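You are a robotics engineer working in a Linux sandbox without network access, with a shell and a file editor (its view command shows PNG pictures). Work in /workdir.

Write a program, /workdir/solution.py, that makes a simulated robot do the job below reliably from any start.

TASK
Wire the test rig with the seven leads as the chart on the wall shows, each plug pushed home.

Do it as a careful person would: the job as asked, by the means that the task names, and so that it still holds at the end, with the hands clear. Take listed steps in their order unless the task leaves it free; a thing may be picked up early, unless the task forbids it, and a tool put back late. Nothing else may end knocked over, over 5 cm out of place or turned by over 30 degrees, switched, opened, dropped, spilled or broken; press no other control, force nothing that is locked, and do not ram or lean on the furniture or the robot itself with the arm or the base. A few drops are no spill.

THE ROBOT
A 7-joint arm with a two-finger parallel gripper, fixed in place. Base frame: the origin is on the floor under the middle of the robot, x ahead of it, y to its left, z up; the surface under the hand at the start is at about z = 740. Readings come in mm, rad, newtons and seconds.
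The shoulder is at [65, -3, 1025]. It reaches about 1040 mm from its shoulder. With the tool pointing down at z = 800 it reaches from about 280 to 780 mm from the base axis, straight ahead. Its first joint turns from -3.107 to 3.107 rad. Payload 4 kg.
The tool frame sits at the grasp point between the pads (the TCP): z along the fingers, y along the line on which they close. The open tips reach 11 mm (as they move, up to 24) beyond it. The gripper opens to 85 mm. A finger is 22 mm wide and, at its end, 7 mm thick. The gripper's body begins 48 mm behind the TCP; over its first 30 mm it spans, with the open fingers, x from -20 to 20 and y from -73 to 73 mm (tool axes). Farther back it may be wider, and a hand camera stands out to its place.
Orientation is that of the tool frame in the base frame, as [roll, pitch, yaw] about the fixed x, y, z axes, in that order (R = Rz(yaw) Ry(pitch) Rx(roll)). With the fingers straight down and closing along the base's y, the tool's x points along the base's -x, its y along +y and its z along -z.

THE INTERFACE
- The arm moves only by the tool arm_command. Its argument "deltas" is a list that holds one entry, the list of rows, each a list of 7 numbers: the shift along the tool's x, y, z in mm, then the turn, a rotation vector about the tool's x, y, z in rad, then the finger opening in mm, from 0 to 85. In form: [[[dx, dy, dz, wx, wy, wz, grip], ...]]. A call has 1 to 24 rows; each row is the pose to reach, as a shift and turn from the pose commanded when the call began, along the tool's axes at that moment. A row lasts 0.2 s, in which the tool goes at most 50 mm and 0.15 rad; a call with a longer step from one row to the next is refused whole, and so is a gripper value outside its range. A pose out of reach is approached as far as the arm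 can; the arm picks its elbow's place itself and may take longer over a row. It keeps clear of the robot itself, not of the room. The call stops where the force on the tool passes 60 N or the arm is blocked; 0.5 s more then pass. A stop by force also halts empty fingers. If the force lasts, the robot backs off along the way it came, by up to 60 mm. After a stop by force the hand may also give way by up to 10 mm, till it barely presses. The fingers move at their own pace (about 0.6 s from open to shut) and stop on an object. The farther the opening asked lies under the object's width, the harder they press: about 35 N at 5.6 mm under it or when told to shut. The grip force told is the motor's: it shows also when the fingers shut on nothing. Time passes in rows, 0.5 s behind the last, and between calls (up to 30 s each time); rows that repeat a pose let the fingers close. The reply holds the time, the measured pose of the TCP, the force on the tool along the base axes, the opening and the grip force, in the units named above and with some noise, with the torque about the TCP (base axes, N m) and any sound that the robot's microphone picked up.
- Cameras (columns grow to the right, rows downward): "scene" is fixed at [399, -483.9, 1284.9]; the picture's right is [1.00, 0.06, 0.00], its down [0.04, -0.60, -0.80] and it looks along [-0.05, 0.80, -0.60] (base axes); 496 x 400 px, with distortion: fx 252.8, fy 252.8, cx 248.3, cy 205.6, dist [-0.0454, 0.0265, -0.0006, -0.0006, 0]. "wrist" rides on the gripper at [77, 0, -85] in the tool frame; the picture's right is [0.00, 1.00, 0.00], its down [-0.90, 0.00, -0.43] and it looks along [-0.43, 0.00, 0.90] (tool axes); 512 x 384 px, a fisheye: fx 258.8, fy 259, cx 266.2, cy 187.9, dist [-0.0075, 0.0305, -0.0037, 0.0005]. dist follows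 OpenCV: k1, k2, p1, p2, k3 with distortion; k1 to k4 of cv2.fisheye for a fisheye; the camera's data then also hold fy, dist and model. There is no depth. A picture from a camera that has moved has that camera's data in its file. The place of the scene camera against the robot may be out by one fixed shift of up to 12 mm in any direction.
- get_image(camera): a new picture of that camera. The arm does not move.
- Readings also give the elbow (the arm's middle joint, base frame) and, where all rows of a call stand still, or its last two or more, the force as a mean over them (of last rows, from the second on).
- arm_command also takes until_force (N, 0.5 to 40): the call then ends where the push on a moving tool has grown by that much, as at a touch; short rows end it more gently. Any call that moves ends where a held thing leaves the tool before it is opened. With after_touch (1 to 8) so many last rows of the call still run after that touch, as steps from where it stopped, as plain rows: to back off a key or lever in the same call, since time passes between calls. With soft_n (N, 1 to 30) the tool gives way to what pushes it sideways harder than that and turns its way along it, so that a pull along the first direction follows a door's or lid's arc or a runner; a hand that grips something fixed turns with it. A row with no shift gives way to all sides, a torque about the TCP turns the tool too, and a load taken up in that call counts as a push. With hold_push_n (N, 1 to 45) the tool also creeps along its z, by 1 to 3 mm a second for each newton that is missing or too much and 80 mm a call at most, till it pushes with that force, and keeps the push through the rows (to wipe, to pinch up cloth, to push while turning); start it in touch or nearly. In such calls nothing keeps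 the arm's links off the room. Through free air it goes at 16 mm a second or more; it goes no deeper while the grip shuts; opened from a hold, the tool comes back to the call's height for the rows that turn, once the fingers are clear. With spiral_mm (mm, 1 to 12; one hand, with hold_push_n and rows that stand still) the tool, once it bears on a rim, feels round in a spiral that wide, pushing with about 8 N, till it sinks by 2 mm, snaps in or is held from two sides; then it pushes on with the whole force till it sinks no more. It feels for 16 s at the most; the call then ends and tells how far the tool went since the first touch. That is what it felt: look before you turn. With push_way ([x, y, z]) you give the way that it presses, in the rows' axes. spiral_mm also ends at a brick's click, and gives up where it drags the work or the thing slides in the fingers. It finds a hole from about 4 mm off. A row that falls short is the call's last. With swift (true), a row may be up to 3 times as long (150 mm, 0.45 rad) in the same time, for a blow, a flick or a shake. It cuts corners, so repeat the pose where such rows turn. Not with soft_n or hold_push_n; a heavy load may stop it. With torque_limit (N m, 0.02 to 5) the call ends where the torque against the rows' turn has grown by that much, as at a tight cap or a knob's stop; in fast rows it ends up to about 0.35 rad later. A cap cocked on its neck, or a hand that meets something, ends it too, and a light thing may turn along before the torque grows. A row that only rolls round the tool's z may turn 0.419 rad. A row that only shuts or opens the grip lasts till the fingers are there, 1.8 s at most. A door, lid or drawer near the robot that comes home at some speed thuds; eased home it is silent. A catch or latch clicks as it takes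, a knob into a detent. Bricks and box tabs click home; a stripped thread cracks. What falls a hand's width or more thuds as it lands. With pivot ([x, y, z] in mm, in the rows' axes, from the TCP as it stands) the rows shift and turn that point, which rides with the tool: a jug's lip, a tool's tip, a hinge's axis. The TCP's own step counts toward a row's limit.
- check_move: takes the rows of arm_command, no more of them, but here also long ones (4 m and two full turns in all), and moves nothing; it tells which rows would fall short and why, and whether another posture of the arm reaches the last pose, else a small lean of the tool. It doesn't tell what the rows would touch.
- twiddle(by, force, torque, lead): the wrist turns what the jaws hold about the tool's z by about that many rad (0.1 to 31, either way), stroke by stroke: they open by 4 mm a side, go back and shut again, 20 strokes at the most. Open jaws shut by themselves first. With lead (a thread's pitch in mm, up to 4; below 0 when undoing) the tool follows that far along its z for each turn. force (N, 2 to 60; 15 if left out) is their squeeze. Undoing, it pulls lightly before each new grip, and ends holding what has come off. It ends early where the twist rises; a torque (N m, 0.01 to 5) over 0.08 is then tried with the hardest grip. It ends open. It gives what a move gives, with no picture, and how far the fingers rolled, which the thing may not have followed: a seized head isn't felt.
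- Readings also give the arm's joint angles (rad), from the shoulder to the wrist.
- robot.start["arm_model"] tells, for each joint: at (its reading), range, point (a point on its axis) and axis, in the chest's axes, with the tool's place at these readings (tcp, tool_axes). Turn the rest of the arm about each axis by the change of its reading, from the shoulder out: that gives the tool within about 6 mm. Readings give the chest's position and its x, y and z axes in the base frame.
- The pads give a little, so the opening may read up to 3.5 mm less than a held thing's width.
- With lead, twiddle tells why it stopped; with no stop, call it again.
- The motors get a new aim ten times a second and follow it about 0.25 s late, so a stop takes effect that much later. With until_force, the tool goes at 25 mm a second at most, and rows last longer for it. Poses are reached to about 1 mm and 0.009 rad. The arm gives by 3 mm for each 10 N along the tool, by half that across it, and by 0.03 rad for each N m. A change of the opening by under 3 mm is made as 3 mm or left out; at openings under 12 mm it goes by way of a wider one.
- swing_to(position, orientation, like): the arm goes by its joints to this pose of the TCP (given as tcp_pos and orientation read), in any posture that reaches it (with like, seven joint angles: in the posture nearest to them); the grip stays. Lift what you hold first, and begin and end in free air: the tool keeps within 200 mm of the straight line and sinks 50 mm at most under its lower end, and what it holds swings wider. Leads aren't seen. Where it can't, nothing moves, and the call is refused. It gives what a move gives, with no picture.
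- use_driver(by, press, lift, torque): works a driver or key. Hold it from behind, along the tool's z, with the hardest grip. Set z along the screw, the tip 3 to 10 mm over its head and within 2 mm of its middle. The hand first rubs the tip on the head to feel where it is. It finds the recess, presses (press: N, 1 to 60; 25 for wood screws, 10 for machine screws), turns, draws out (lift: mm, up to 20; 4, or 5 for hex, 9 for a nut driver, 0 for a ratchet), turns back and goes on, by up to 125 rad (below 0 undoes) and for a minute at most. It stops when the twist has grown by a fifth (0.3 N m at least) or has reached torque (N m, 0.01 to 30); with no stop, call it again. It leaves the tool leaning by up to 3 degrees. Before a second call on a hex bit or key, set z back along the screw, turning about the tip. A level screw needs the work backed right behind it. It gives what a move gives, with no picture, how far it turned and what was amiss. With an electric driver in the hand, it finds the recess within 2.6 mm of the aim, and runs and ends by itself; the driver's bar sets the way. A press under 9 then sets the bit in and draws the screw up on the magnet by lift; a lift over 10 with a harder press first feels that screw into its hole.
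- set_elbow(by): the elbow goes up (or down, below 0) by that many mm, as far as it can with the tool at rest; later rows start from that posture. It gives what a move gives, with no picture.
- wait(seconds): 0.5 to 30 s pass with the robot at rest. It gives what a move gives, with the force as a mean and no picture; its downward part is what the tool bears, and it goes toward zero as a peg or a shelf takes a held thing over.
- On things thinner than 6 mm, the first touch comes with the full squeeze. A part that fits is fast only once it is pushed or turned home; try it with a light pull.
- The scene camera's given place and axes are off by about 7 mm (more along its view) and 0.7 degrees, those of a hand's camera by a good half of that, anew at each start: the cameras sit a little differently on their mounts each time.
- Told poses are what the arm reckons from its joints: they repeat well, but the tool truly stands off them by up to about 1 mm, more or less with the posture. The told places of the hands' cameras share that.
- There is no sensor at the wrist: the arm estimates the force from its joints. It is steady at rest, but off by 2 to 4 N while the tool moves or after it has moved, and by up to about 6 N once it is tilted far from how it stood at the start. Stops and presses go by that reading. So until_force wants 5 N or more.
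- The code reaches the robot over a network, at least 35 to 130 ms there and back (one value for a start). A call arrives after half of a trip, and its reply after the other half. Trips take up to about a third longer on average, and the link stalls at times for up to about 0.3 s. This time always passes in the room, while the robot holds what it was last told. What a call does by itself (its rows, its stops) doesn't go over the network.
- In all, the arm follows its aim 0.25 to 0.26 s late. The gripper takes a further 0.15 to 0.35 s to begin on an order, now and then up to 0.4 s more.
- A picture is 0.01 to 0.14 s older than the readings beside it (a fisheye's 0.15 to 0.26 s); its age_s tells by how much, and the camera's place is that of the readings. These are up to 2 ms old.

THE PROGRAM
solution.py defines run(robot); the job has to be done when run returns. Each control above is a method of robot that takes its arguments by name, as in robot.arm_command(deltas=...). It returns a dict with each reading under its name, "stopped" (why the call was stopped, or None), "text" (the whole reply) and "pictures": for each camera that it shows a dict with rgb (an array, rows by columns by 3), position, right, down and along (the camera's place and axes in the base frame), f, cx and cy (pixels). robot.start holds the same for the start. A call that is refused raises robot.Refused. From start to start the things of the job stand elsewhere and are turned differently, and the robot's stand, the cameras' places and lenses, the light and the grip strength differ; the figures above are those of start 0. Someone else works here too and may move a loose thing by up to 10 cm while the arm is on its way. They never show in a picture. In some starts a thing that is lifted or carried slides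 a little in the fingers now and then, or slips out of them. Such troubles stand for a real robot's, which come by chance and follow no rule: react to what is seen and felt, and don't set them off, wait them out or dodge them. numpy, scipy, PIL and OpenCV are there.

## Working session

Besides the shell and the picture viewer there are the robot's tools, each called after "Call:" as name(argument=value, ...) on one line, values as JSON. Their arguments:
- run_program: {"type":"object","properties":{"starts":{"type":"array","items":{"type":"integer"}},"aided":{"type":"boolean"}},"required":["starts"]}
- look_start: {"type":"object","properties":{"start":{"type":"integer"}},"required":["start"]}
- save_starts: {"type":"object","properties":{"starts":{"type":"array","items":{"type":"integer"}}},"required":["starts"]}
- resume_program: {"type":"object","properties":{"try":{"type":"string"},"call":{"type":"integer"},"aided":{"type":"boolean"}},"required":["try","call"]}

Start 0 reads:
time: 0.0
tcp_pos: [263.4, 378.4, 1040.3]
orientation: [3.142, 0.0, 3.142]
contact_force: [0.0, 0.0, 0.0]
torque: [0.0, 0.0, 0.0]
width: 85.2
finger_force: 0.1
joint angles: [1.037, 0.304, -0.051, 1.515, 0.016, 1.325, 2.053]
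elbow: [128.0, 105.0, 1425.9]
chest position: [-0.1, -0.1, 1024.8]
chest axes: [[1.0, 0.0, 0.0], [0.0, 1.0, 0.0], [0.0, 0.0, 1.0]]
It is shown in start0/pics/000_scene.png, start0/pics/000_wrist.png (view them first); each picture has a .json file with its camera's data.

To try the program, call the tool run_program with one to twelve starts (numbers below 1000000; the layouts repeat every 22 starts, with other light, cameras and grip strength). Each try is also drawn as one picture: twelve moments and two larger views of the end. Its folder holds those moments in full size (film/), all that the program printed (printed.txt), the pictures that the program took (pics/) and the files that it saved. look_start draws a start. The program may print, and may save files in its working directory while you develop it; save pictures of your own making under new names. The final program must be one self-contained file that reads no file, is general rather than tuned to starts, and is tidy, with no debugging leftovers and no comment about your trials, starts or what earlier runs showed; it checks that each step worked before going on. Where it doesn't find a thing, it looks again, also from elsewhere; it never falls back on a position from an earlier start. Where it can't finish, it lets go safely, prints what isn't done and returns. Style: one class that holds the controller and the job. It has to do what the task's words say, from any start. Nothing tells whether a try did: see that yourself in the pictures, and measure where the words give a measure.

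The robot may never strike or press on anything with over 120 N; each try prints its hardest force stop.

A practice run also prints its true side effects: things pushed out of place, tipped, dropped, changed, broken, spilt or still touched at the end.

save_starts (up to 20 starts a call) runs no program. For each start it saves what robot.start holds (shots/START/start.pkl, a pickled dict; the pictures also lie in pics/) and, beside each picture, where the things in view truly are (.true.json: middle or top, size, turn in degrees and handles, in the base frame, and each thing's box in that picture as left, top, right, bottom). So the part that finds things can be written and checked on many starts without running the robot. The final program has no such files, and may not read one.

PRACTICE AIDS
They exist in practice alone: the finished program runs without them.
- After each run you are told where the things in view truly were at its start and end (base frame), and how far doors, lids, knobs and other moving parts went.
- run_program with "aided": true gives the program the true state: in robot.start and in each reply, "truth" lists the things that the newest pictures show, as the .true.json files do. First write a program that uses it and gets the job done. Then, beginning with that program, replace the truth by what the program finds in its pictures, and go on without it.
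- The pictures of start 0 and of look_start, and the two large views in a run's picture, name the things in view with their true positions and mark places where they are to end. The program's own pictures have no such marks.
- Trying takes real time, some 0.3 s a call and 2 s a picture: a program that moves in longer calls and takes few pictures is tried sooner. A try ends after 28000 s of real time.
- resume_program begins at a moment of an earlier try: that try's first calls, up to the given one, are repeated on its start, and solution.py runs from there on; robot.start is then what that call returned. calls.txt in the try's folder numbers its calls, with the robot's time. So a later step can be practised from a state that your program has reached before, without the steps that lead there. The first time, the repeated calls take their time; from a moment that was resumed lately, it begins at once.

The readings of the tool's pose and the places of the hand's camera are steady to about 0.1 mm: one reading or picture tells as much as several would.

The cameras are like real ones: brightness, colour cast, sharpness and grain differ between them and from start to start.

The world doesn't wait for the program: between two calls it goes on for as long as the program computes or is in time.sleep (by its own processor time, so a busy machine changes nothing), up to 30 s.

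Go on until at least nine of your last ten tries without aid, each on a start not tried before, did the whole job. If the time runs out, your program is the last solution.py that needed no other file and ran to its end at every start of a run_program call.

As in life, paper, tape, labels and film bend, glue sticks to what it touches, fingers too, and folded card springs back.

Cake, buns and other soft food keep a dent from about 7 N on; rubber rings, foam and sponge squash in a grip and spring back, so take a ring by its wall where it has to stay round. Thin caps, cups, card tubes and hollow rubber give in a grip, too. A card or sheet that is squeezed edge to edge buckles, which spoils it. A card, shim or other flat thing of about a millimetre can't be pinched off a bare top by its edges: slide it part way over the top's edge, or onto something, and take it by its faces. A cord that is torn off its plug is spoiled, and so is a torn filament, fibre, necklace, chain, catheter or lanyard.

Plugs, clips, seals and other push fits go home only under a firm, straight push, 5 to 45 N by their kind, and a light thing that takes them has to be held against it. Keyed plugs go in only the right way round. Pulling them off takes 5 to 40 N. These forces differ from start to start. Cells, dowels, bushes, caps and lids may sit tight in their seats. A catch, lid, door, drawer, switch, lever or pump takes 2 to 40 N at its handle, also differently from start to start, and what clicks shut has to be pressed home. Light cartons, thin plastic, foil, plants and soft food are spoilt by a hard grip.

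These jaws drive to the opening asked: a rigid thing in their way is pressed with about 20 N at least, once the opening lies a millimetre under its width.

```bash
cd /workdir; ls -laR . | head -50; cat start0/pics/*.json; nproc; free -g; python3 -V; pip list 2>/dev/null
```

```text
.:
total 16
drwxr-xr-x  4 agent agent 4096 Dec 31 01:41 .
drwxr-xr-x 22 root  root  4096 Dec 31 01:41 ..
drwxr-xr-x  2 agent agent 4096 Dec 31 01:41 pics
drwxr-xr-x  3 agent agent 4096 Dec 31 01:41 start0

./pics:
total 8
drwxr-xr-x 2 agent agent 4096 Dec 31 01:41 .
drwxr-xr-x 4 agent agent 4096 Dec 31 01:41 ..

./start0:
total 12
drwxr-xr-x 3 agent agent 4096 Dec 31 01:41 .
drwxr-xr-x 4 agent agent 4096 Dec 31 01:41 ..
drwxr-xr-x 2 agent agent 4096 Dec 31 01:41 pics

./start0/pics:
total 628
drwxr-xr-x 2 agent agent   4096 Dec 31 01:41 .
drwxr-xr-x 3 agent agent   4096 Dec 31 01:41 ..
-rw-r--r-- 1 agent agent    275 Jan  1  1970 000_scene.json
-rw-r--r-- 1 agent agent 319715 Jan  1  1970 000_scene.png
-rw-r--r-- 1 agent agent    265 Jan  1  1970 000_wrist.json
-rw-r--r-- 1 agent agent 300190 Jan  1  1970 000_wrist.png
{"position": [399.0, -483.9, 1284.9], "right": [0.9982, 0.0598, 0.0], "down": [0.036, -0.6001, -0.7991], "along": [-0.0478, 0.7977, -0.6012], "f": 252.8, "cx": 248.3, "cy": 205.6, "fy": 252.8, "dist": [-0.0454, 0.0265, -0.0006, -0.0006, 0], "model": "radial", "age_s": 0.057}{"position": [186.7, 378.7, 1124.9], "right": [-0.001, 1.0, 0.0008], "down": [0.9028, 0.0006, 0.43], "along": [0.43, 0.0011, -0.9028], "f": 258.8, "cx": 266.2, "cy": 187.9, "fy": 259.0, "dist": [-0.0075, 0.0305, -0.0037, 0.0005], "model": "fisheye", "age_s": 0.218}2
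               total        used        free      shared  buff/cache   available
Mem:               3           0           3           0           0           3
Swap:              0           0           0
Python 3.13.15
```

View /workdir/start0/pics/000_scene.png

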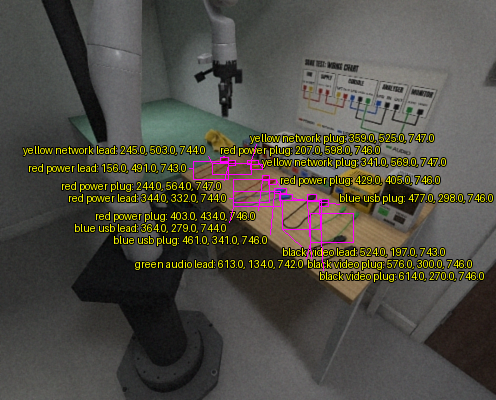

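View /workdir/start0/pics/000_wrist.png

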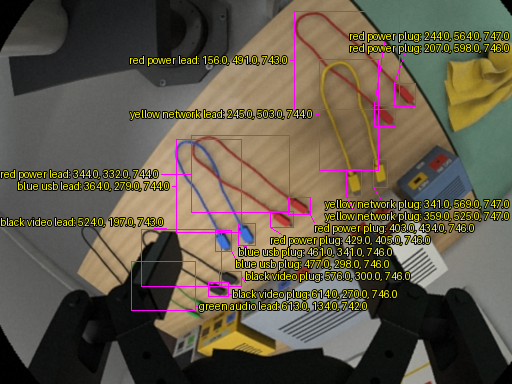

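Call:
save_starts(starts=[0,1,2,3,4,5,6,7,8,9,10,11,12,13,14,15,16,17,18,19])

```text
shots/0: start.pkl, pics/000_scene.true.json, pics/000_wrist.true.json
shots/1: start.pkl, pics/000_scene.true.json, pics/000_wrist.true.json
shots/2: start.pkl, pics/000_scene.true.json, pics/000_wrist.true.json
shots/3: start.pkl, pics/000_scene.true.json, pics/000_wrist.true.json
shots/4: start.pkl, pics/000_scene.true.json, pics/000_wrist.true.json
shots/5: start.pkl, pics/000_scene.true.json, pics/000_wrist.true.json
shots/6: start.pkl, pics/000_scene.true.json, pics/000_wrist.true.json
shots/7: start.pkl, pics/000_scene.true.json, pics/000_wrist.true.json
shots/8: start.pkl, pics/000_scene.true.json, pics/000_wrist.true.json
shots/9: start.pkl, pics/000_scene.true.json, pics/000_wrist.true.json
shots/10: start.pkl, pics/000_scene.true.json, pics/000_wrist.true.json
shots/11: start.pkl, pics/000_scene.true.json, pics/000_wrist.true.json
shots/12: start.pkl, pics/000_scene.true.json, pics/000_wrist.true.json
shots/13: start.pkl, pics/000_scene.true.json, pics/000_wrist.true.json
shots/14: start.pkl, pics/000_scene.true.json, pics/000_wrist.true.json
shots/15: start.pkl, pics/000_scene.true.json, pics/000_wrist.true.json
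shots/16: start.pkl, pics/000_scene.true.json, pics/000_wrist.true.json
shots/17: start.pkl, pics/000_scene.true.json, pics/000_wrist.true.json
shots/18: start.pkl, pics/000_scene.true.json, pics/000_wrist.true.json
shots/19: start.pkl, pics/000_scene.true.json, pics/000_wrist.true.json
```

```bash
cd /workdir; ls -R shots | head -40; cat shots/0/pics/*scene*.true.json; python3 -c "
import numpy, scipy, cv2, PIL; print(numpy.__version__, scipy.__version__, cv2.__version__, PIL.__version__)"; python3 -c "import torch"; python3 -c "import sklearn"; python3 -c "import matplotlib"; which gcc g++ cc
```

```text
shots:
0
1
10
11
12
13
14
15
16
17
18
19
2
3
4
5
6
7
8
9

shots/0:
pics
start.pkl

shots/0/pics:
000_scene.json
000_scene.png
000_scene.true.json
000_wrist.json
000_wrist.png
000_wrist.true.json

shots/1:
pics
start.pkl

shots/1/pics:
000_scene.json
{"time_s": 0.0, "things": [{"name": "red power lead", "centre": [156.0, 491.0, 743.0], "corners": [[96.0, 449.0, 742.0], [120.0, 421.0, 742.0], [231.0, 546.0, 748.0], [193.0, 580.0, 746.0]], "top_z": 749.0, "box": [193, 161, 228, 179]}, {"name": "red power plug", "centre": [207.0, 598.0, 746.0], "size": [13.0, 13.0, 50.0], "yaw": -38.0, "tilt": 90, "foot_top_z": [740.0, 753.0], "box": [220, 157, 228, 162]}, {"name": "red power plug", "centre": [244.0, 564.0, 747.0], "size": [13.0, 13.0, 50.0], "yaw": -36.0, "tilt": 87, "foot_top_z": [739.0, 755.0], "box": [228, 160, 235, 165]}, {"name": "yellow network lead", "centre": [245.0, 503.0, 744.0], "corners": [[183.0, 463.0, 747.0], [337.0, 515.0, 747.0], [319.0, 560.0, 747.0], [170.0, 496.0, 745.0]], "top_z": 747.0, "box": [212, 163, 251, 174]}, {"name": "yellow network plug", "centre": [341.0, 569.0, 747.0], "size": [16.0, 14.0, 53.0], "yaw": -67.0, "tilt": 90, "foot_top_z": [740.0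, 754.0], "box": [247, 160, 258, 164]}, {"name": "yellow network plug", "centre": [359.0, 525.0, 747.0], "size": [16.0, 14.0, 53.0], "yaw": -67.0, "tilt": 90, "foot_top_z": [740.0, 754.0], "box": [250, 164, 262, 169]}, {"name": "red power lead", "centre": [344.0, 332.0, 744.0], "corners": [[284.0, 287.0, 742.0], [305.0, 262.0, 743.0], [414.0, 387.0, 746.0], [389.0, 416.0, 746.0]], "top_z": 746.0, "box": [233, 179, 269, 202]}, {"name": "red power plug", "centre": [403.0, 434.0, 746.0], "size": [13.0, 13.0, 50.0], "yaw": -38.0, "tilt": 90, "foot_top_z": [740.0, 753.0], "box": [262, 175, 269, 180]}, {"name": "red power plug", "centre": [429.0, 405.0, 746.0], "size": [13.0, 13.0, 50.0], "yaw": -39.0, "tilt": 90, "foot_top_z": [740.0, 753.0], "box": [268, 179, 276, 184]}, {"name": "blue usb lead", "centre": [364.0, 279.0, 744.0], "corners": [[303.0, 235.0, 745.0], [456.0, 290.0, 746.0], [440.0, 332.0, 746.0], [293.0, 270.0, 746.0]], "top_z": 746.0, "box": [233, 191, 280, 206]}, {"name": "blue usb plug", "centre": [461.0, 341.0, 746.0], "size": [18.0, 12.0, 49.0], "yaw": -66.0, "tilt": 90, "foot_top_z": [740.0, 752.0], "box": [274, 188, 286, 193]}, {"name": "blue usb plug", "centre": [477.0, 298.0, 746.0], "size": [18.0, 12.0, 49.0], "yaw": -71.0, "tilt": 90, "foot_top_z": [740.0, 752.0], "box": [279, 194, 292, 200]}, {"name": "black video lead", "centre": [524.0, 197.0, 743.0], "corners": [[462.0, 154.0, 742.0], [491.0, 129.0, 742.0], [600.0, 253.0, 746.0], [562.0, 283.0, 746.0]], "top_z": 746.0, "box": [282, 200, 321, 229]}, {"name": "black video plug", "centre": [576.0, 300.0, 746.0], "size": [21.0, 12.0, 49.0], "yaw": -38.0, "tilt": 90, "foot_top_z": [740.0, 752.0], "box": [307, 194, 316, 201]}, {"name": "black video plug", "centre": [614.0, 270.0, 746.0], "size": [21.0, 12.0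, 49.0], "yaw": -38.0, "tilt": 90, "foot_top_z": [740.0, 752.0], "box": [319, 199, 328, 206]}, {"name": "green audio lead", "centre": [613.0, 134.0, 742.0], "corners": [[579.0, 73.0, 742.0], [696.0, 180.0, 746.0], [659.0, 211.0, 746.0], [547.0, 109.0, 742.0]], "top_z": 746.0, "box": [310, 213, 353, 242]}]}2.3.5 1.16.1 4.12.0 12.3.0Traceback (most recent call last):
  File "<string>", line 1, in <module>
    import torch
ModuleNotFoundError: No module named 'torch'
Traceback (most recent call last):
  File "<string>", line 1, in <module>
    import sklearn
ModuleNotFoundError: No module named 'sklearn'
Traceback (most recent call last):
  File "<string>", line 1, in <module>
    import matplotlib
ModuleNotFoundError: No module named 'matplotlib'
which: no gcc in (/usr/local/sbin:/usr/local/bin:/usr/sbin:/usr/bin:/sbin:/bin)
which: no g++ in (/usr/local/sbin:/usr/local/bin:/usr/sbin:/usr/bin:/sbin:/bin)
which: no cc in (/usr/local/sbin:/usr/local/bin:/usr/sbin:/usr/bin:/sbin:/bin)
```

```bash
cd /workdir; cat shots/0/pics/*wrist*.true.json; echo; python3 -c "
import pickle
s=pickle.load(open('shots/0/start.pkl','rb'))
for k,v in s.items():
    if k=='pictures':
        for c,p in v.items():
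            print(c,{a:(b if a!='rgb' else b.shape) for a,b in p.items()})
    else: print(k,v)
"
mkdir -p v; python3 -c "
import cv2
for s in [0]:
    a=cv2.imread(f'shots/{s}/pics/000_scene.png'); cv2.imwrite('v/a.png',cv2.resize(a,None,fx=3,fy=3,interpolation=cv2.INTER_CUBIC))
    a=cv2.imread(f'shots/{s}/pics/000_wrist.png'); cv2.imwrite('v/b.png',cv2.resize(a,None,fx=3,fy=3,interpolation=cv2.INTER_CUBIC))
"
```

```text
{"time_s": 0.0, "things": [{"name": "red power lead", "centre": [156.0, 491.0, 743.0], "corners": [[96.0, 449.0, 742.0], [120.0, 421.0, 742.0], [231.0, 546.0, 748.0], [193.0, 580.0, 746.0]], "top_z": 749.0, "box": [294, 11, 399, 109]}, {"name": "red power plug", "centre": [207.0, 598.0, 746.0], "size": [13.0, 13.0, 50.0], "yaw": -38.0, "tilt": 90, "foot_top_z": [740.0, 753.0], "box": [394, 83, 415, 106]}, {"name": "red power plug", "centre": [244.0, 564.0, 747.0], "size": [13.0, 13.0, 50.0], "yaw": -36.0, "tilt": 87, "foot_top_z": [739.0, 755.0], "box": [374, 105, 395, 126]}, {"name": "yellow network lead", "centre": [245.0, 503.0, 744.0], "corners": [[183.0, 463.0, 747.0], [337.0, 515.0, 747.0], [319.0, 560.0, 747.0], [170.0, 496.0, 745.0]], "top_z": 747.0, "box": [319, 59, 378, 170]}, {"name": "yellow network plug", "centre": [341.0, 569.0, 747.0], "size": [16.0, 14.0, 53.0], "yaw": -67.0, "tilt": 90, "foot_top_z": [740.0, 754.0], "box": [373, 159, 387, 187]}, {"name": "yellow network plug", "centre": [359.0, 525.0, 747.0], "size": [16.0, 14.0, 53.0], "yaw": -67.0, "tilt": 90, "foot_top_z": [740.0, 754.0], "box": [346, 169, 361, 197]}, {"name": "red power lead", "centre": [344.0, 332.0, 744.0], "corners": [[284.0, 287.0, 742.0], [305.0, 262.0, 743.0], [414.0, 387.0, 746.0], [389.0, 416.0, 746.0]], "top_z": 746.0, "box": [191, 135, 289, 212]}, {"name":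 "red power plug", "centre": [403.0, 434.0, 746.0], "size": [13.0, 13.0, 50.0], "yaw": -38.0, "tilt": 90, "foot_top_z": [740.0, 753.0], "box": [288, 197, 310, 214]}, {"name": "red power plug", "centre": [429.0, 405.0, 746.0], "size": [13.0, 13.0, 50.0], "yaw": -39.0, "tilt": 90, "foot_top_z": [740.0, 753.0], "box": [270, 211, 293, 227]}, {"name": "blue usb lead", "centre": [364.0, 279.0, 744.0], "corners": [[303.0, 235.0, 745.0], [456.0, 290.0, 746.0], [440.0, 332.0, 746.0], [293.0, 270.0, 746.0]], "top_z": 746.0, "box": [176, 139, 241, 232]}, {"name": "blue usb plug", "centre": [461.0, 341.0, 746.0], "size": [18.0, 12.0, 49.0], "yaw": -66.0, "tilt": 90, "foot_top_z": [740.0, 752.0], "box": [238, 223, 255, 245]}, {"name": "blue usb plug", "centre": [477.0, 298.0, 746.0], "size": [18.0, 12.0, 49.0], "yaw": -71.0, "tilt": 90, "foot_top_z": [740.0, 752.0], "box": [215, 230, 231, 251]}, {"name": "black video lead", "centre": [524.0, 197.0, 743.0], "corners": [[462.0, 154.0, 742.0], [491.0, 129.0, 742.0], [600.0, 253.0, 746.0], [562.0, 283.0, 746.0]], "top_z": 746.0, "box": [141, 229, 221, 286]}, {"name": "black video plug", "centre": [576.0, 300.0, 746.0], "size": [21.0, 12.0, 49.0], "yaw": -38.0, "tilt": 90, "foot_top_z": [740.0, 752.0], "box": [219, 271, 241, 286]}, {"name": "black video plug", "centre": [614.0, 270.0, 746.0], "size": [21.0, 12.0, 49.0], "yaw": -38.0, "tilt": 90, "foot_top_z": [740.0, 752.0], "box": [208, 282, 228, 296]}, {"name": "green audio lead", "centre": [613.0, 134.0, 742.0], "corners": [[579.0, 73.0, 742.0], [696.0, 180.0, 746.0], [659.0, 211.0, 746.0], [547.0, 109.0, 742.0]], "top_z": 746.0, "box": [131, 261, 195, 310]}]}
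stopped None
text time: 0.0
tcp_pos: [263.4, 378.4, 1040.3]
orientation: [3.142, 0.0, 3.142]
contact_force: [0.0, 0.0, 0.0]
torque: [0.0, 0.0, 0.0]
width: 85.2
finger_force: 0.1
joint angles: [1.037, 0.304, -0.051, 1.515, 0.016, 1.325, 2.053]
elbow: [128.0, 105.0, 1425.9]
chest position: [-0.1, -0.1, 1024.8]
chest axes: [[1.0, 0.0, 0.0], [0.0, 1.0, 0.0], [0.0, 0.0, 1.0]]
time 0.0
tcp_pos [263.4, 378.4, 1040.3]
orientation [3.142, 0.0, 3.142]
contact_force [0.0, 0.0, 0.0]
torque [0.0, 0.0, 0.0]
width 85.2
finger_force 0.1
joint angles [1.037, 0.304, -0.051, 1.515, 0.016, 1.325, 2.053]
elbow [128.0, 105.0, 1425.9]
chest position [-0.1, -0.1, 1024.8]
chest axes [[1.0, 0.0, 0.0], [0.0, 1.0, 0.0], [0.0, 0.0, 1.0]]
scene {'position': array([ 399. , -483.9, 1284.9]), 'right': array([0.9982, 0.0598, 0.    ]), 'down': array([ 0.036 , -0.6001, -0.7991]), 'along': array([-0.0478,  0.7977, -0.6012]), 'f': 252.8, 'cx': 248.3, 'cy': 205.6, 'fy': 252.8, 'dist': array([-0.0454,  0.0265, -0.0006, -0.0006,  0.    ]), 'model': 'radial', 'age_s': 0.057, 'rgb': (400, 496, 3)}
wrist {'position': array([ 186.7,  378.7, 1124.9]), 'right': array([-1.e-03,  1.e+00,  8.e-04]), 'down': array([9.028e-01, 6.000e-04, 4.300e-01]), 'along': array([ 0.43  ,  0.0011, -0.9028]), 'f': 258.8, 'cx': 266.2, 'cy': 187.9, 'fy': 259.0, 'dist': array([-0.0075,  0.0305, -0.0037,  0.0005]), 'model': 'fisheye', 'age_s': 0.218, 'rgb': (384, 512, 3)}
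arm_model {'at': [1.03673, 0.30299, -0.05114, 1.51477, 0.01553, 1.32383, 2.05251], 'range': [[-3.05433, 3.05433], [-2.19911, 2.19911], [-3.05433, 3.05433], [0.03491, 2.53073], [-3.05433, 3.05433], [-2.04204, 2.04204], [-3.05433, 3.05433]], 'point': [[60.0, 0.0, -128.4], [64.6, -2.7, 0.0], [102.1, 48.1, 200.8], [128.4, 105.1, 401.7], [216.3, 287.2, 350.9], [263.7, 378.3, 325.0], [263.6, 378.5, 157.6]], 'axis': [[0.0, 0.0, 1.0], [-0.8608, 0.509, 0.0], [-0.1519, -0.2569, -0.9544], [-0.8845, 0.4663, 0.0153], [-0.449, -0.8596, 0.2441], [-0.8863, 0.463, 0.0003], [0.0001, -0.0004, 1.0]], 'slides': [False, False, False, False, False, False, False], 'tcp': [263.5, 378.5, 15.5], 'tool_axes': [[-1.0, -0.0002, 0.0001], [-0.0002, 1.0, 0.0004], [-0.0001, 0.0004, -1.0]]}
```

View /workdir/v/a.png

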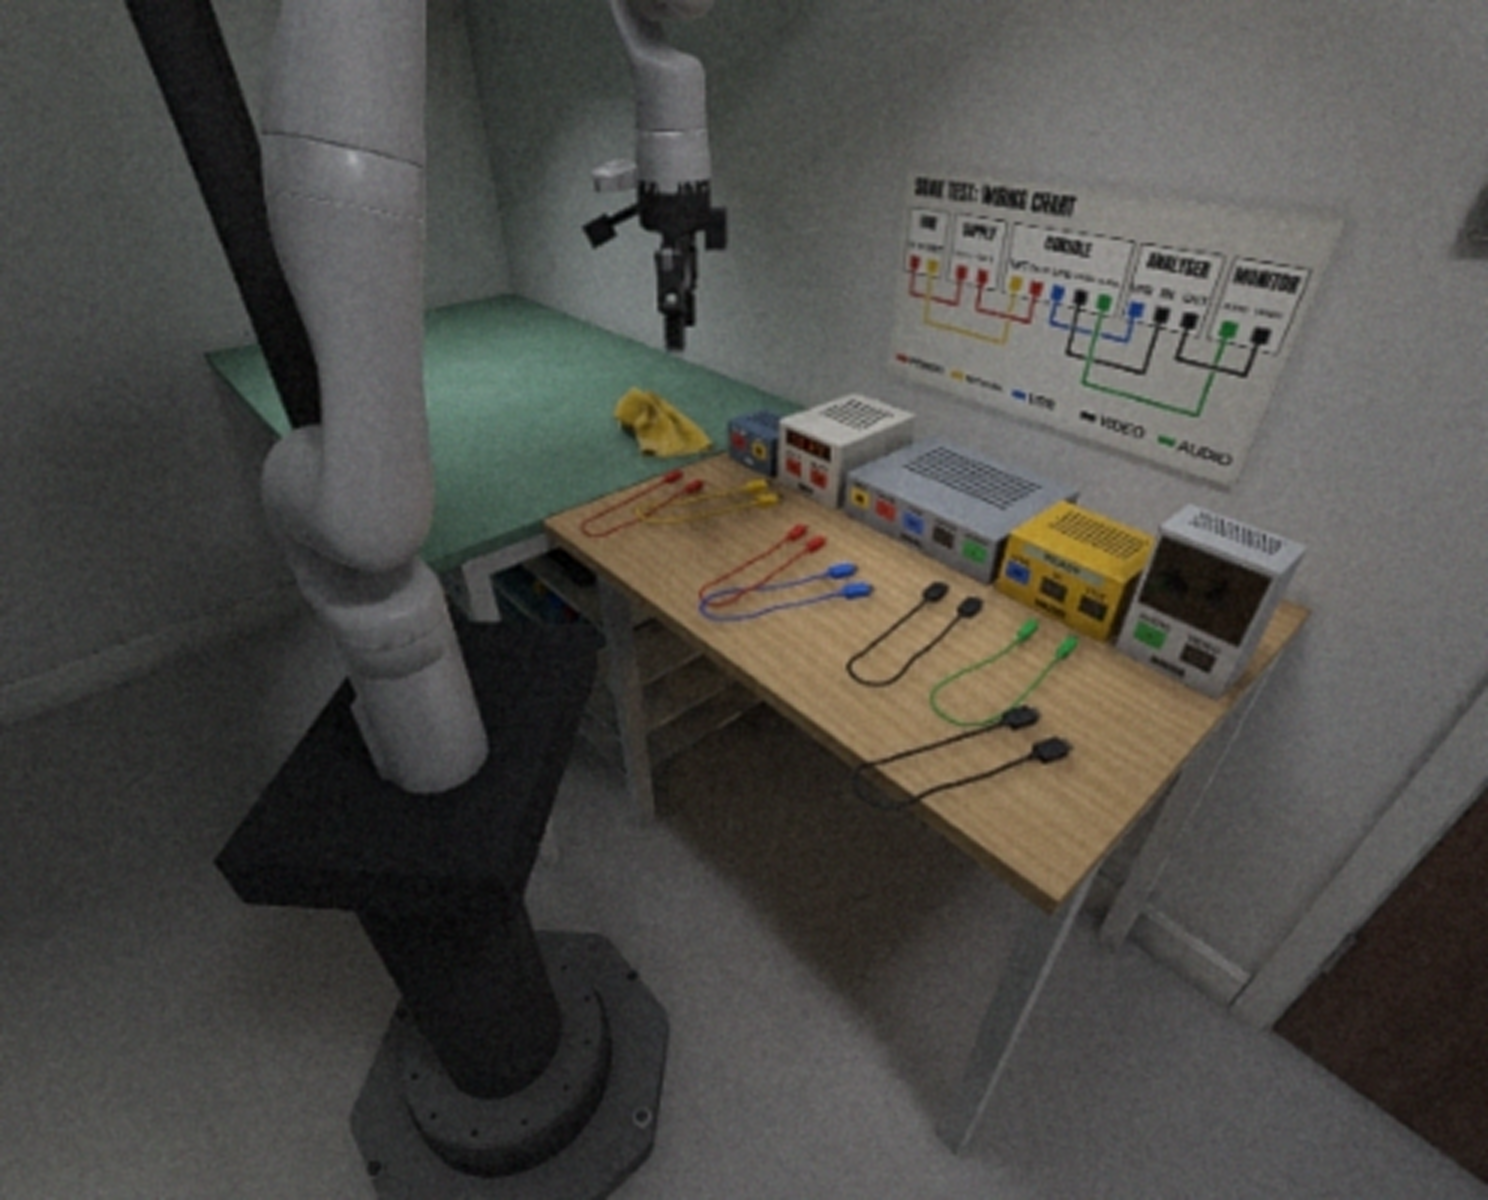

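View /workdir/v/b.png

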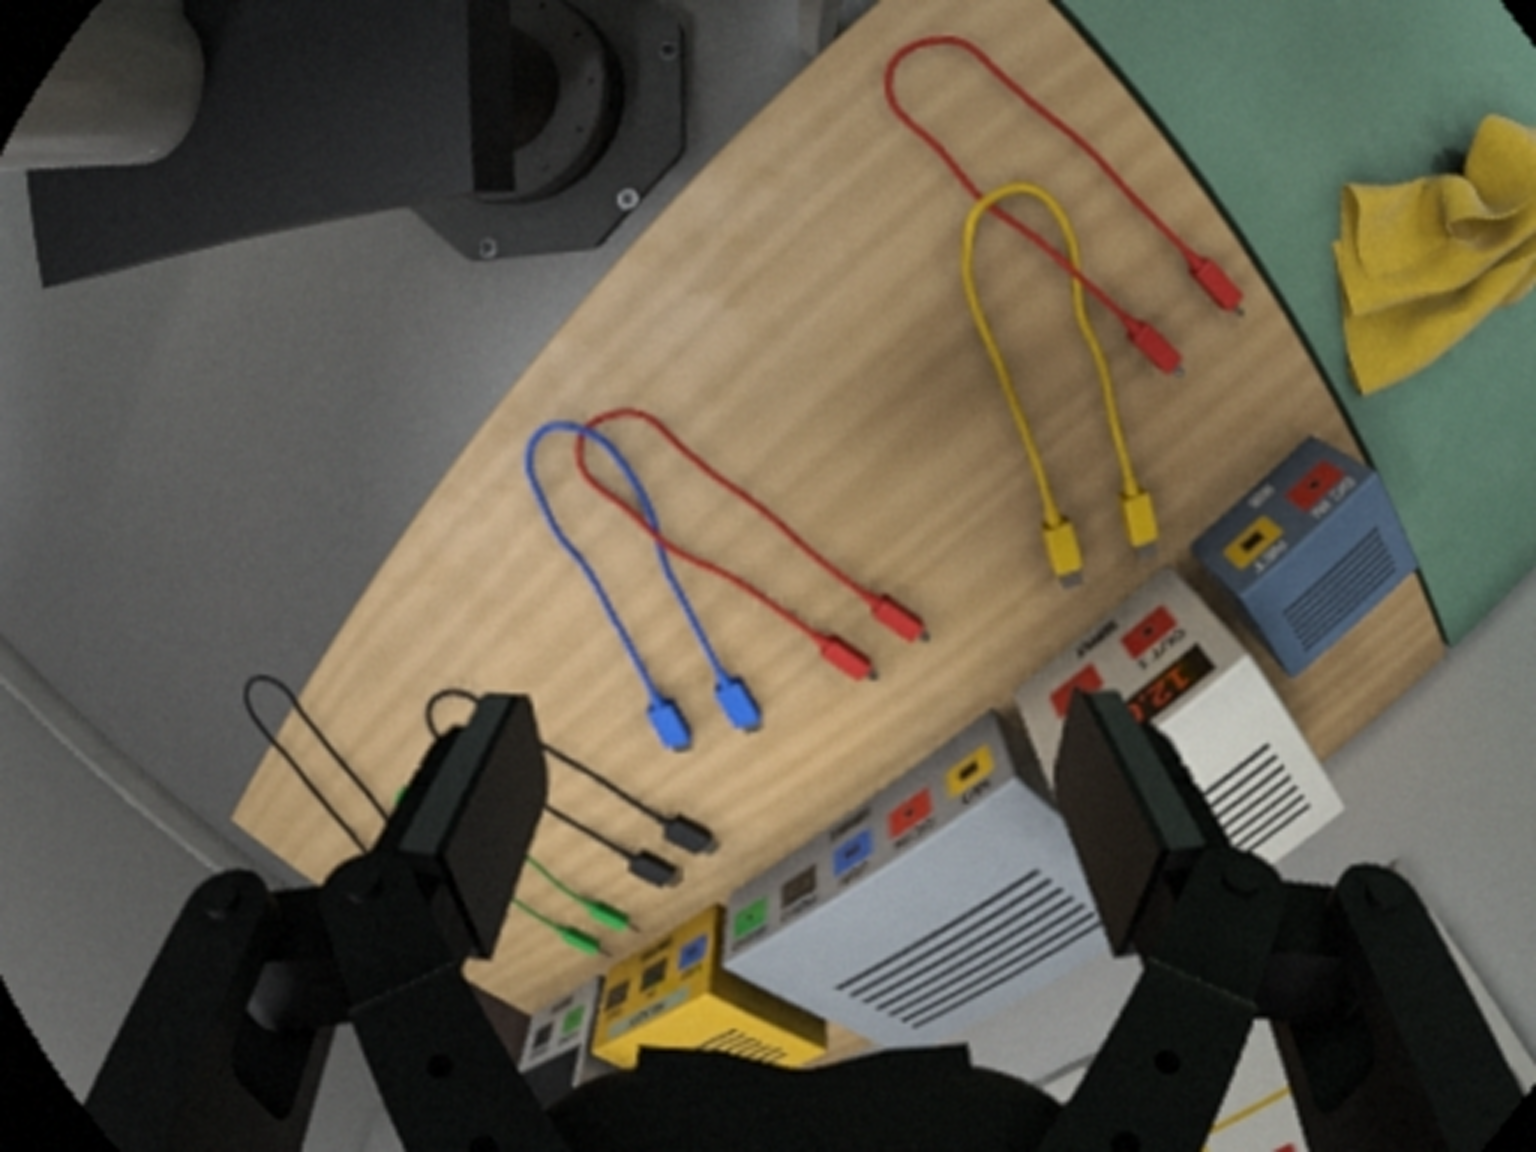

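```bash
cd /workdir; python3 -c "
import cv2, numpy as np
for k in range(5):
    ims=[]
    for s in range(4*k,4*k+4):
        a=cv2.imread(f'shots/{s}/pics/000_scene.png'); 
        a=cv2.resize(a,None,fx=2,fy=2,interpolation=cv2.INTER_CUBIC)
        b=np.zeros((800,992,3),np.uint8); b[:a.shape[0],:a.shape[1]]=a[:800,:992]
        cv2.putText(b,str(s),(10,30),0,1,(0,255,255),2)
        ims.append(b)
    cv2.imwrite(f'v/s{k}.png',np.vstack([np.hstack(ims[:2]),np.hstack(ims[2:])]))
ims=[]
for s in range(20):
    a=cv2.imread(f'shots/{s}/pics/000_wrist.png'); cv2.putText(a,str(s),(10,30),0,1,(0,255,255),2); ims.append(a)
    print(a.shape)
cv2.imwrite('v/w0.png',np.vstack([np.hstack(ims[i*4:i*4+4]) for i in range(3)]))
cv2.imwrite('v/w1.png',np.vstack([np.hstack(ims[i*4:i*4+4]) for i in range(3,5)]))
"
python3 -c "
import pickle
for i in range(20):
    s=pickle.load(open(f'shots/{i}/start.pkl','rb'))
    p=s['pictures']
    print(i,s['tcp_pos'],s['orientation'],s['chest position'],s['chest axes'][0],p['scene']['position'],p['scene']['f'],p['wrist']['f'],p['wrist']['cx'],p['wrist']['cy'], s['joint angles'])
"
```

```text
(384, 512, 3)
(384, 512, 3)
(384, 512, 3)
(384, 512, 3)
(384, 512, 3)
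(384, 512, 3)
(384, 512, 3)
(384, 512, 3)
(384, 512, 3)
(384, 512, 3)
(384, 512, 3)
(384, 512, 3)
(384, 512, 3)
(384, 512, 3)
(384, 512, 3)
(384, 512, 3)
(384, 512, 3)
(384, 512, 3)
(384, 512, 3)
(384, 512, 3)
0 [263.4, 378.4, 1040.3] [3.142, 0.0, 3.142] [-0.1, -0.1, 1024.8] [1.0, 0.0, 0.0] [ 399.  -483.9 1284.9] 252.8 258.8 266.2 187.9 [1.037, 0.304, -0.051, 1.515, 0.016, 1.325, 2.053]
1 [113.1, 445.9, 1014.3] [3.138, 0.003, -3.141] [-0.1, 0.0, 1024.8] [1.0, 0.0, 0.0] [ 392.3  641.9 1280.2] 185.1 258.8 266.2 187.9 [1.456, 0.36, 0.007, 1.517, 0.0, 1.262, 1.693]
2 [479.2, 18.8, 1030.7] [3.141, 0.0, 3.141] [0.0, -0.1, 1024.9] [1.0, 0.0004, 0.0] [  59.9  490.2 1442.3] 212.4 258.8 266.2 187.9 [-0.681, 0.508, -1.133, 1.546, 0.464, 1.386, 2.651]
3 [450.2, 92.4, 1076.3] [-3.142, 0.0, 3.141] [-0.1, -0.1, 1024.8] [1.0, 0.0, 0.0] [ 403.8  494.7 1437.9] 190.0 258.8 266.2 187.9 [-0.545, 0.426, -1.168, 1.487, 0.391, 1.484, 2.519]
4 [435.3, -325.4, 1078.0] [3.141, 0.0, -3.14] [-0.0, -0.0, 1025.0] [1.0, 0.0004, 0.0] [ 227.6  487.7 1283. ] 199.7 258.8 266.2 187.9 [-0.517, 0.454, 0.344, 1.183, -0.148, 1.527, -2.306]
5 [29.4, 458.8, 1023.3] [3.141, 0.0, -3.14] [-0.0, -0.2, 1024.8] [1.0, 0.0, 0.0] [ 398.4 -632.9 1286.4] 251.3 258.8 266.2 187.9 [1.618, 0.382, -0.024, 1.454, 0.01, 1.306, 1.499]
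6 [457.7, -48.8, 1052.3] [3.139, 0.002, 3.14] [0.0, 0.1, 1024.7] [1.0, 0.0, 0.0] [ 222.8  637.4 1441.6] 243.2 258.8 266.2 187.9 [2.091, -0.768, 1.415, 1.607, 0.759, 1.649, 2.484]
7 [376.4, -271.2, 1023.5] [3.141, 0.0, 3.141] [-0.0, 0.0, 1024.8] [1.0, 0.0004, 0.0] [ 230.4  491.  1442.2] 246.5 258.8 266.2 187.9 [-0.538, 0.283, 0.232, 1.604, -0.068, 1.264, -2.361]
8 [322.8, -327.4, 1104.8] [3.142, 0.0, -3.14] [0.0, -0.1, 1025.0] [1.0, 0.0004, 0.0] [  57.2  633.4 1288. ] 205.6 258.8 266.2 187.9 [-0.595, 0.258, 0.414, 1.384, -0.103, 1.52, -2.14]
9 [448.8, 100.1, 1058.8] [3.142, 0.0, -3.14] [0.0, 0.0, 1024.9] [1.0, 0.0004, 0.0] [  60.7 -493.1 1441.4] 249.5 258.8 266.2 187.9 [-0.517, 0.429, -1.138, 1.534, 0.391, 1.429, 2.499]
10 [165.8, 428.9, 1023.9] [-3.141, 0.0, -3.141] [-0.0, -0.2, 1024.7] [1.0, 0.0, 0.0] [ 393.6 -488.8 1441.5] 213.0 258.8 266.2 187.9 [1.326, 0.339, 0.0, 1.517, 0.0, 1.286, 1.817]
11 [3.5, 430.6, 1093.2] [3.141, 0.0, 3.142] [-0.1, 0.1, 1024.6] [1.0, 0.0, 0.0] [ 396.6 -630.2 1294.9] 201.7 258.8 266.2 187.9 [1.595, 0.298, -0.147, 1.356, 0.042, 1.491, 1.403]
12 [153.8, 484.2, 1005.0] [3.14, -0.002, 3.14] [-0.1, 0.0, 1024.8] [1.0, 0.0, 0.0] [ 218.  -483.5 1285.7] 224.5 258.8 266.2 187.9 [1.391, 0.469, 0.024, 1.377, -0.014, 1.295, 1.775]
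13 [439.3, -191.4, 1054.6] [-3.141, 0.0, -3.141] [-0.0, -0.0, 1024.7] [1.0, 0.0004, 0.0] [  63.6  642.4 1284.3] 203.2 258.8 266.2 187.9 [0.056, 0.321, 0.733, 1.515, -0.216, 1.388, -2.449]
14 [446.8, 107.4, 1094.0] [-3.141, 0.0, -3.141] [0.1, 0.1, 1024.8] [1.0, 0.0, 0.0] [  61.6  645.1 1441.3] 222.7 258.8 266.2 187.9 [-0.517, 0.435, -1.213, 1.436, 0.407, 1.546, 2.468]
15 [459.1, -24.2, 1024.9] [-3.142, 0.0, 3.14] [0.1, 0.0, 1024.8] [1.0, 0.0, 0.0] [ 223.2  632.8 1287. ] 210.9 258.8 266.2 187.9 [2.171, -0.862, 1.37, 1.674, 0.843, 1.655, 2.33]
16 [211.8, 310.8, 1109.5] [-3.141, 0.0, -3.14] [-0.1, -0.1, 1024.7] [1.0, 0.0, 0.0] [ 405.4 -636.2 1443.3] 234.0 258.8 266.2 187.9 [1.103, 0.079, -0.01, 1.573, 0.002, 1.491, 2.028]
17 [468.2, 189.9, 1054.7] [-3.141, 0.0, -3.142] [-0.0, 0.1, 1024.6] [1.0, 0.0004, 0.0] [  60.4 -491.4 1442. ] 248.8 258.8 266.2 187.9 [0.026, 0.408, -0.62, 1.395, 0.236, 1.412, 2.496]
18 [414.7, 298.8, 1045.8] [3.14, 0.0, 3.142] [-0.1, -0.1, 1024.8] [1.0, 0.0, 0.0] [  59.6 -636.9 1285.1] 228.4 258.8 266.2 187.9 [0.641, 0.38, -0.084, 1.384, 0.031, 1.377, 2.416]
19 [303.7, 345.1, 1031.3] [-3.14, 0.0, 3.141] [0.0, 0.1, 1024.8] [1.0, 0.0, 0.0] [ 403.5  645.3 1437.7] 228.3 258.8 266.2 187.9 [0.93, 0.291, -0.031, 1.56, 0.01, 1.29, 2.178]
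```

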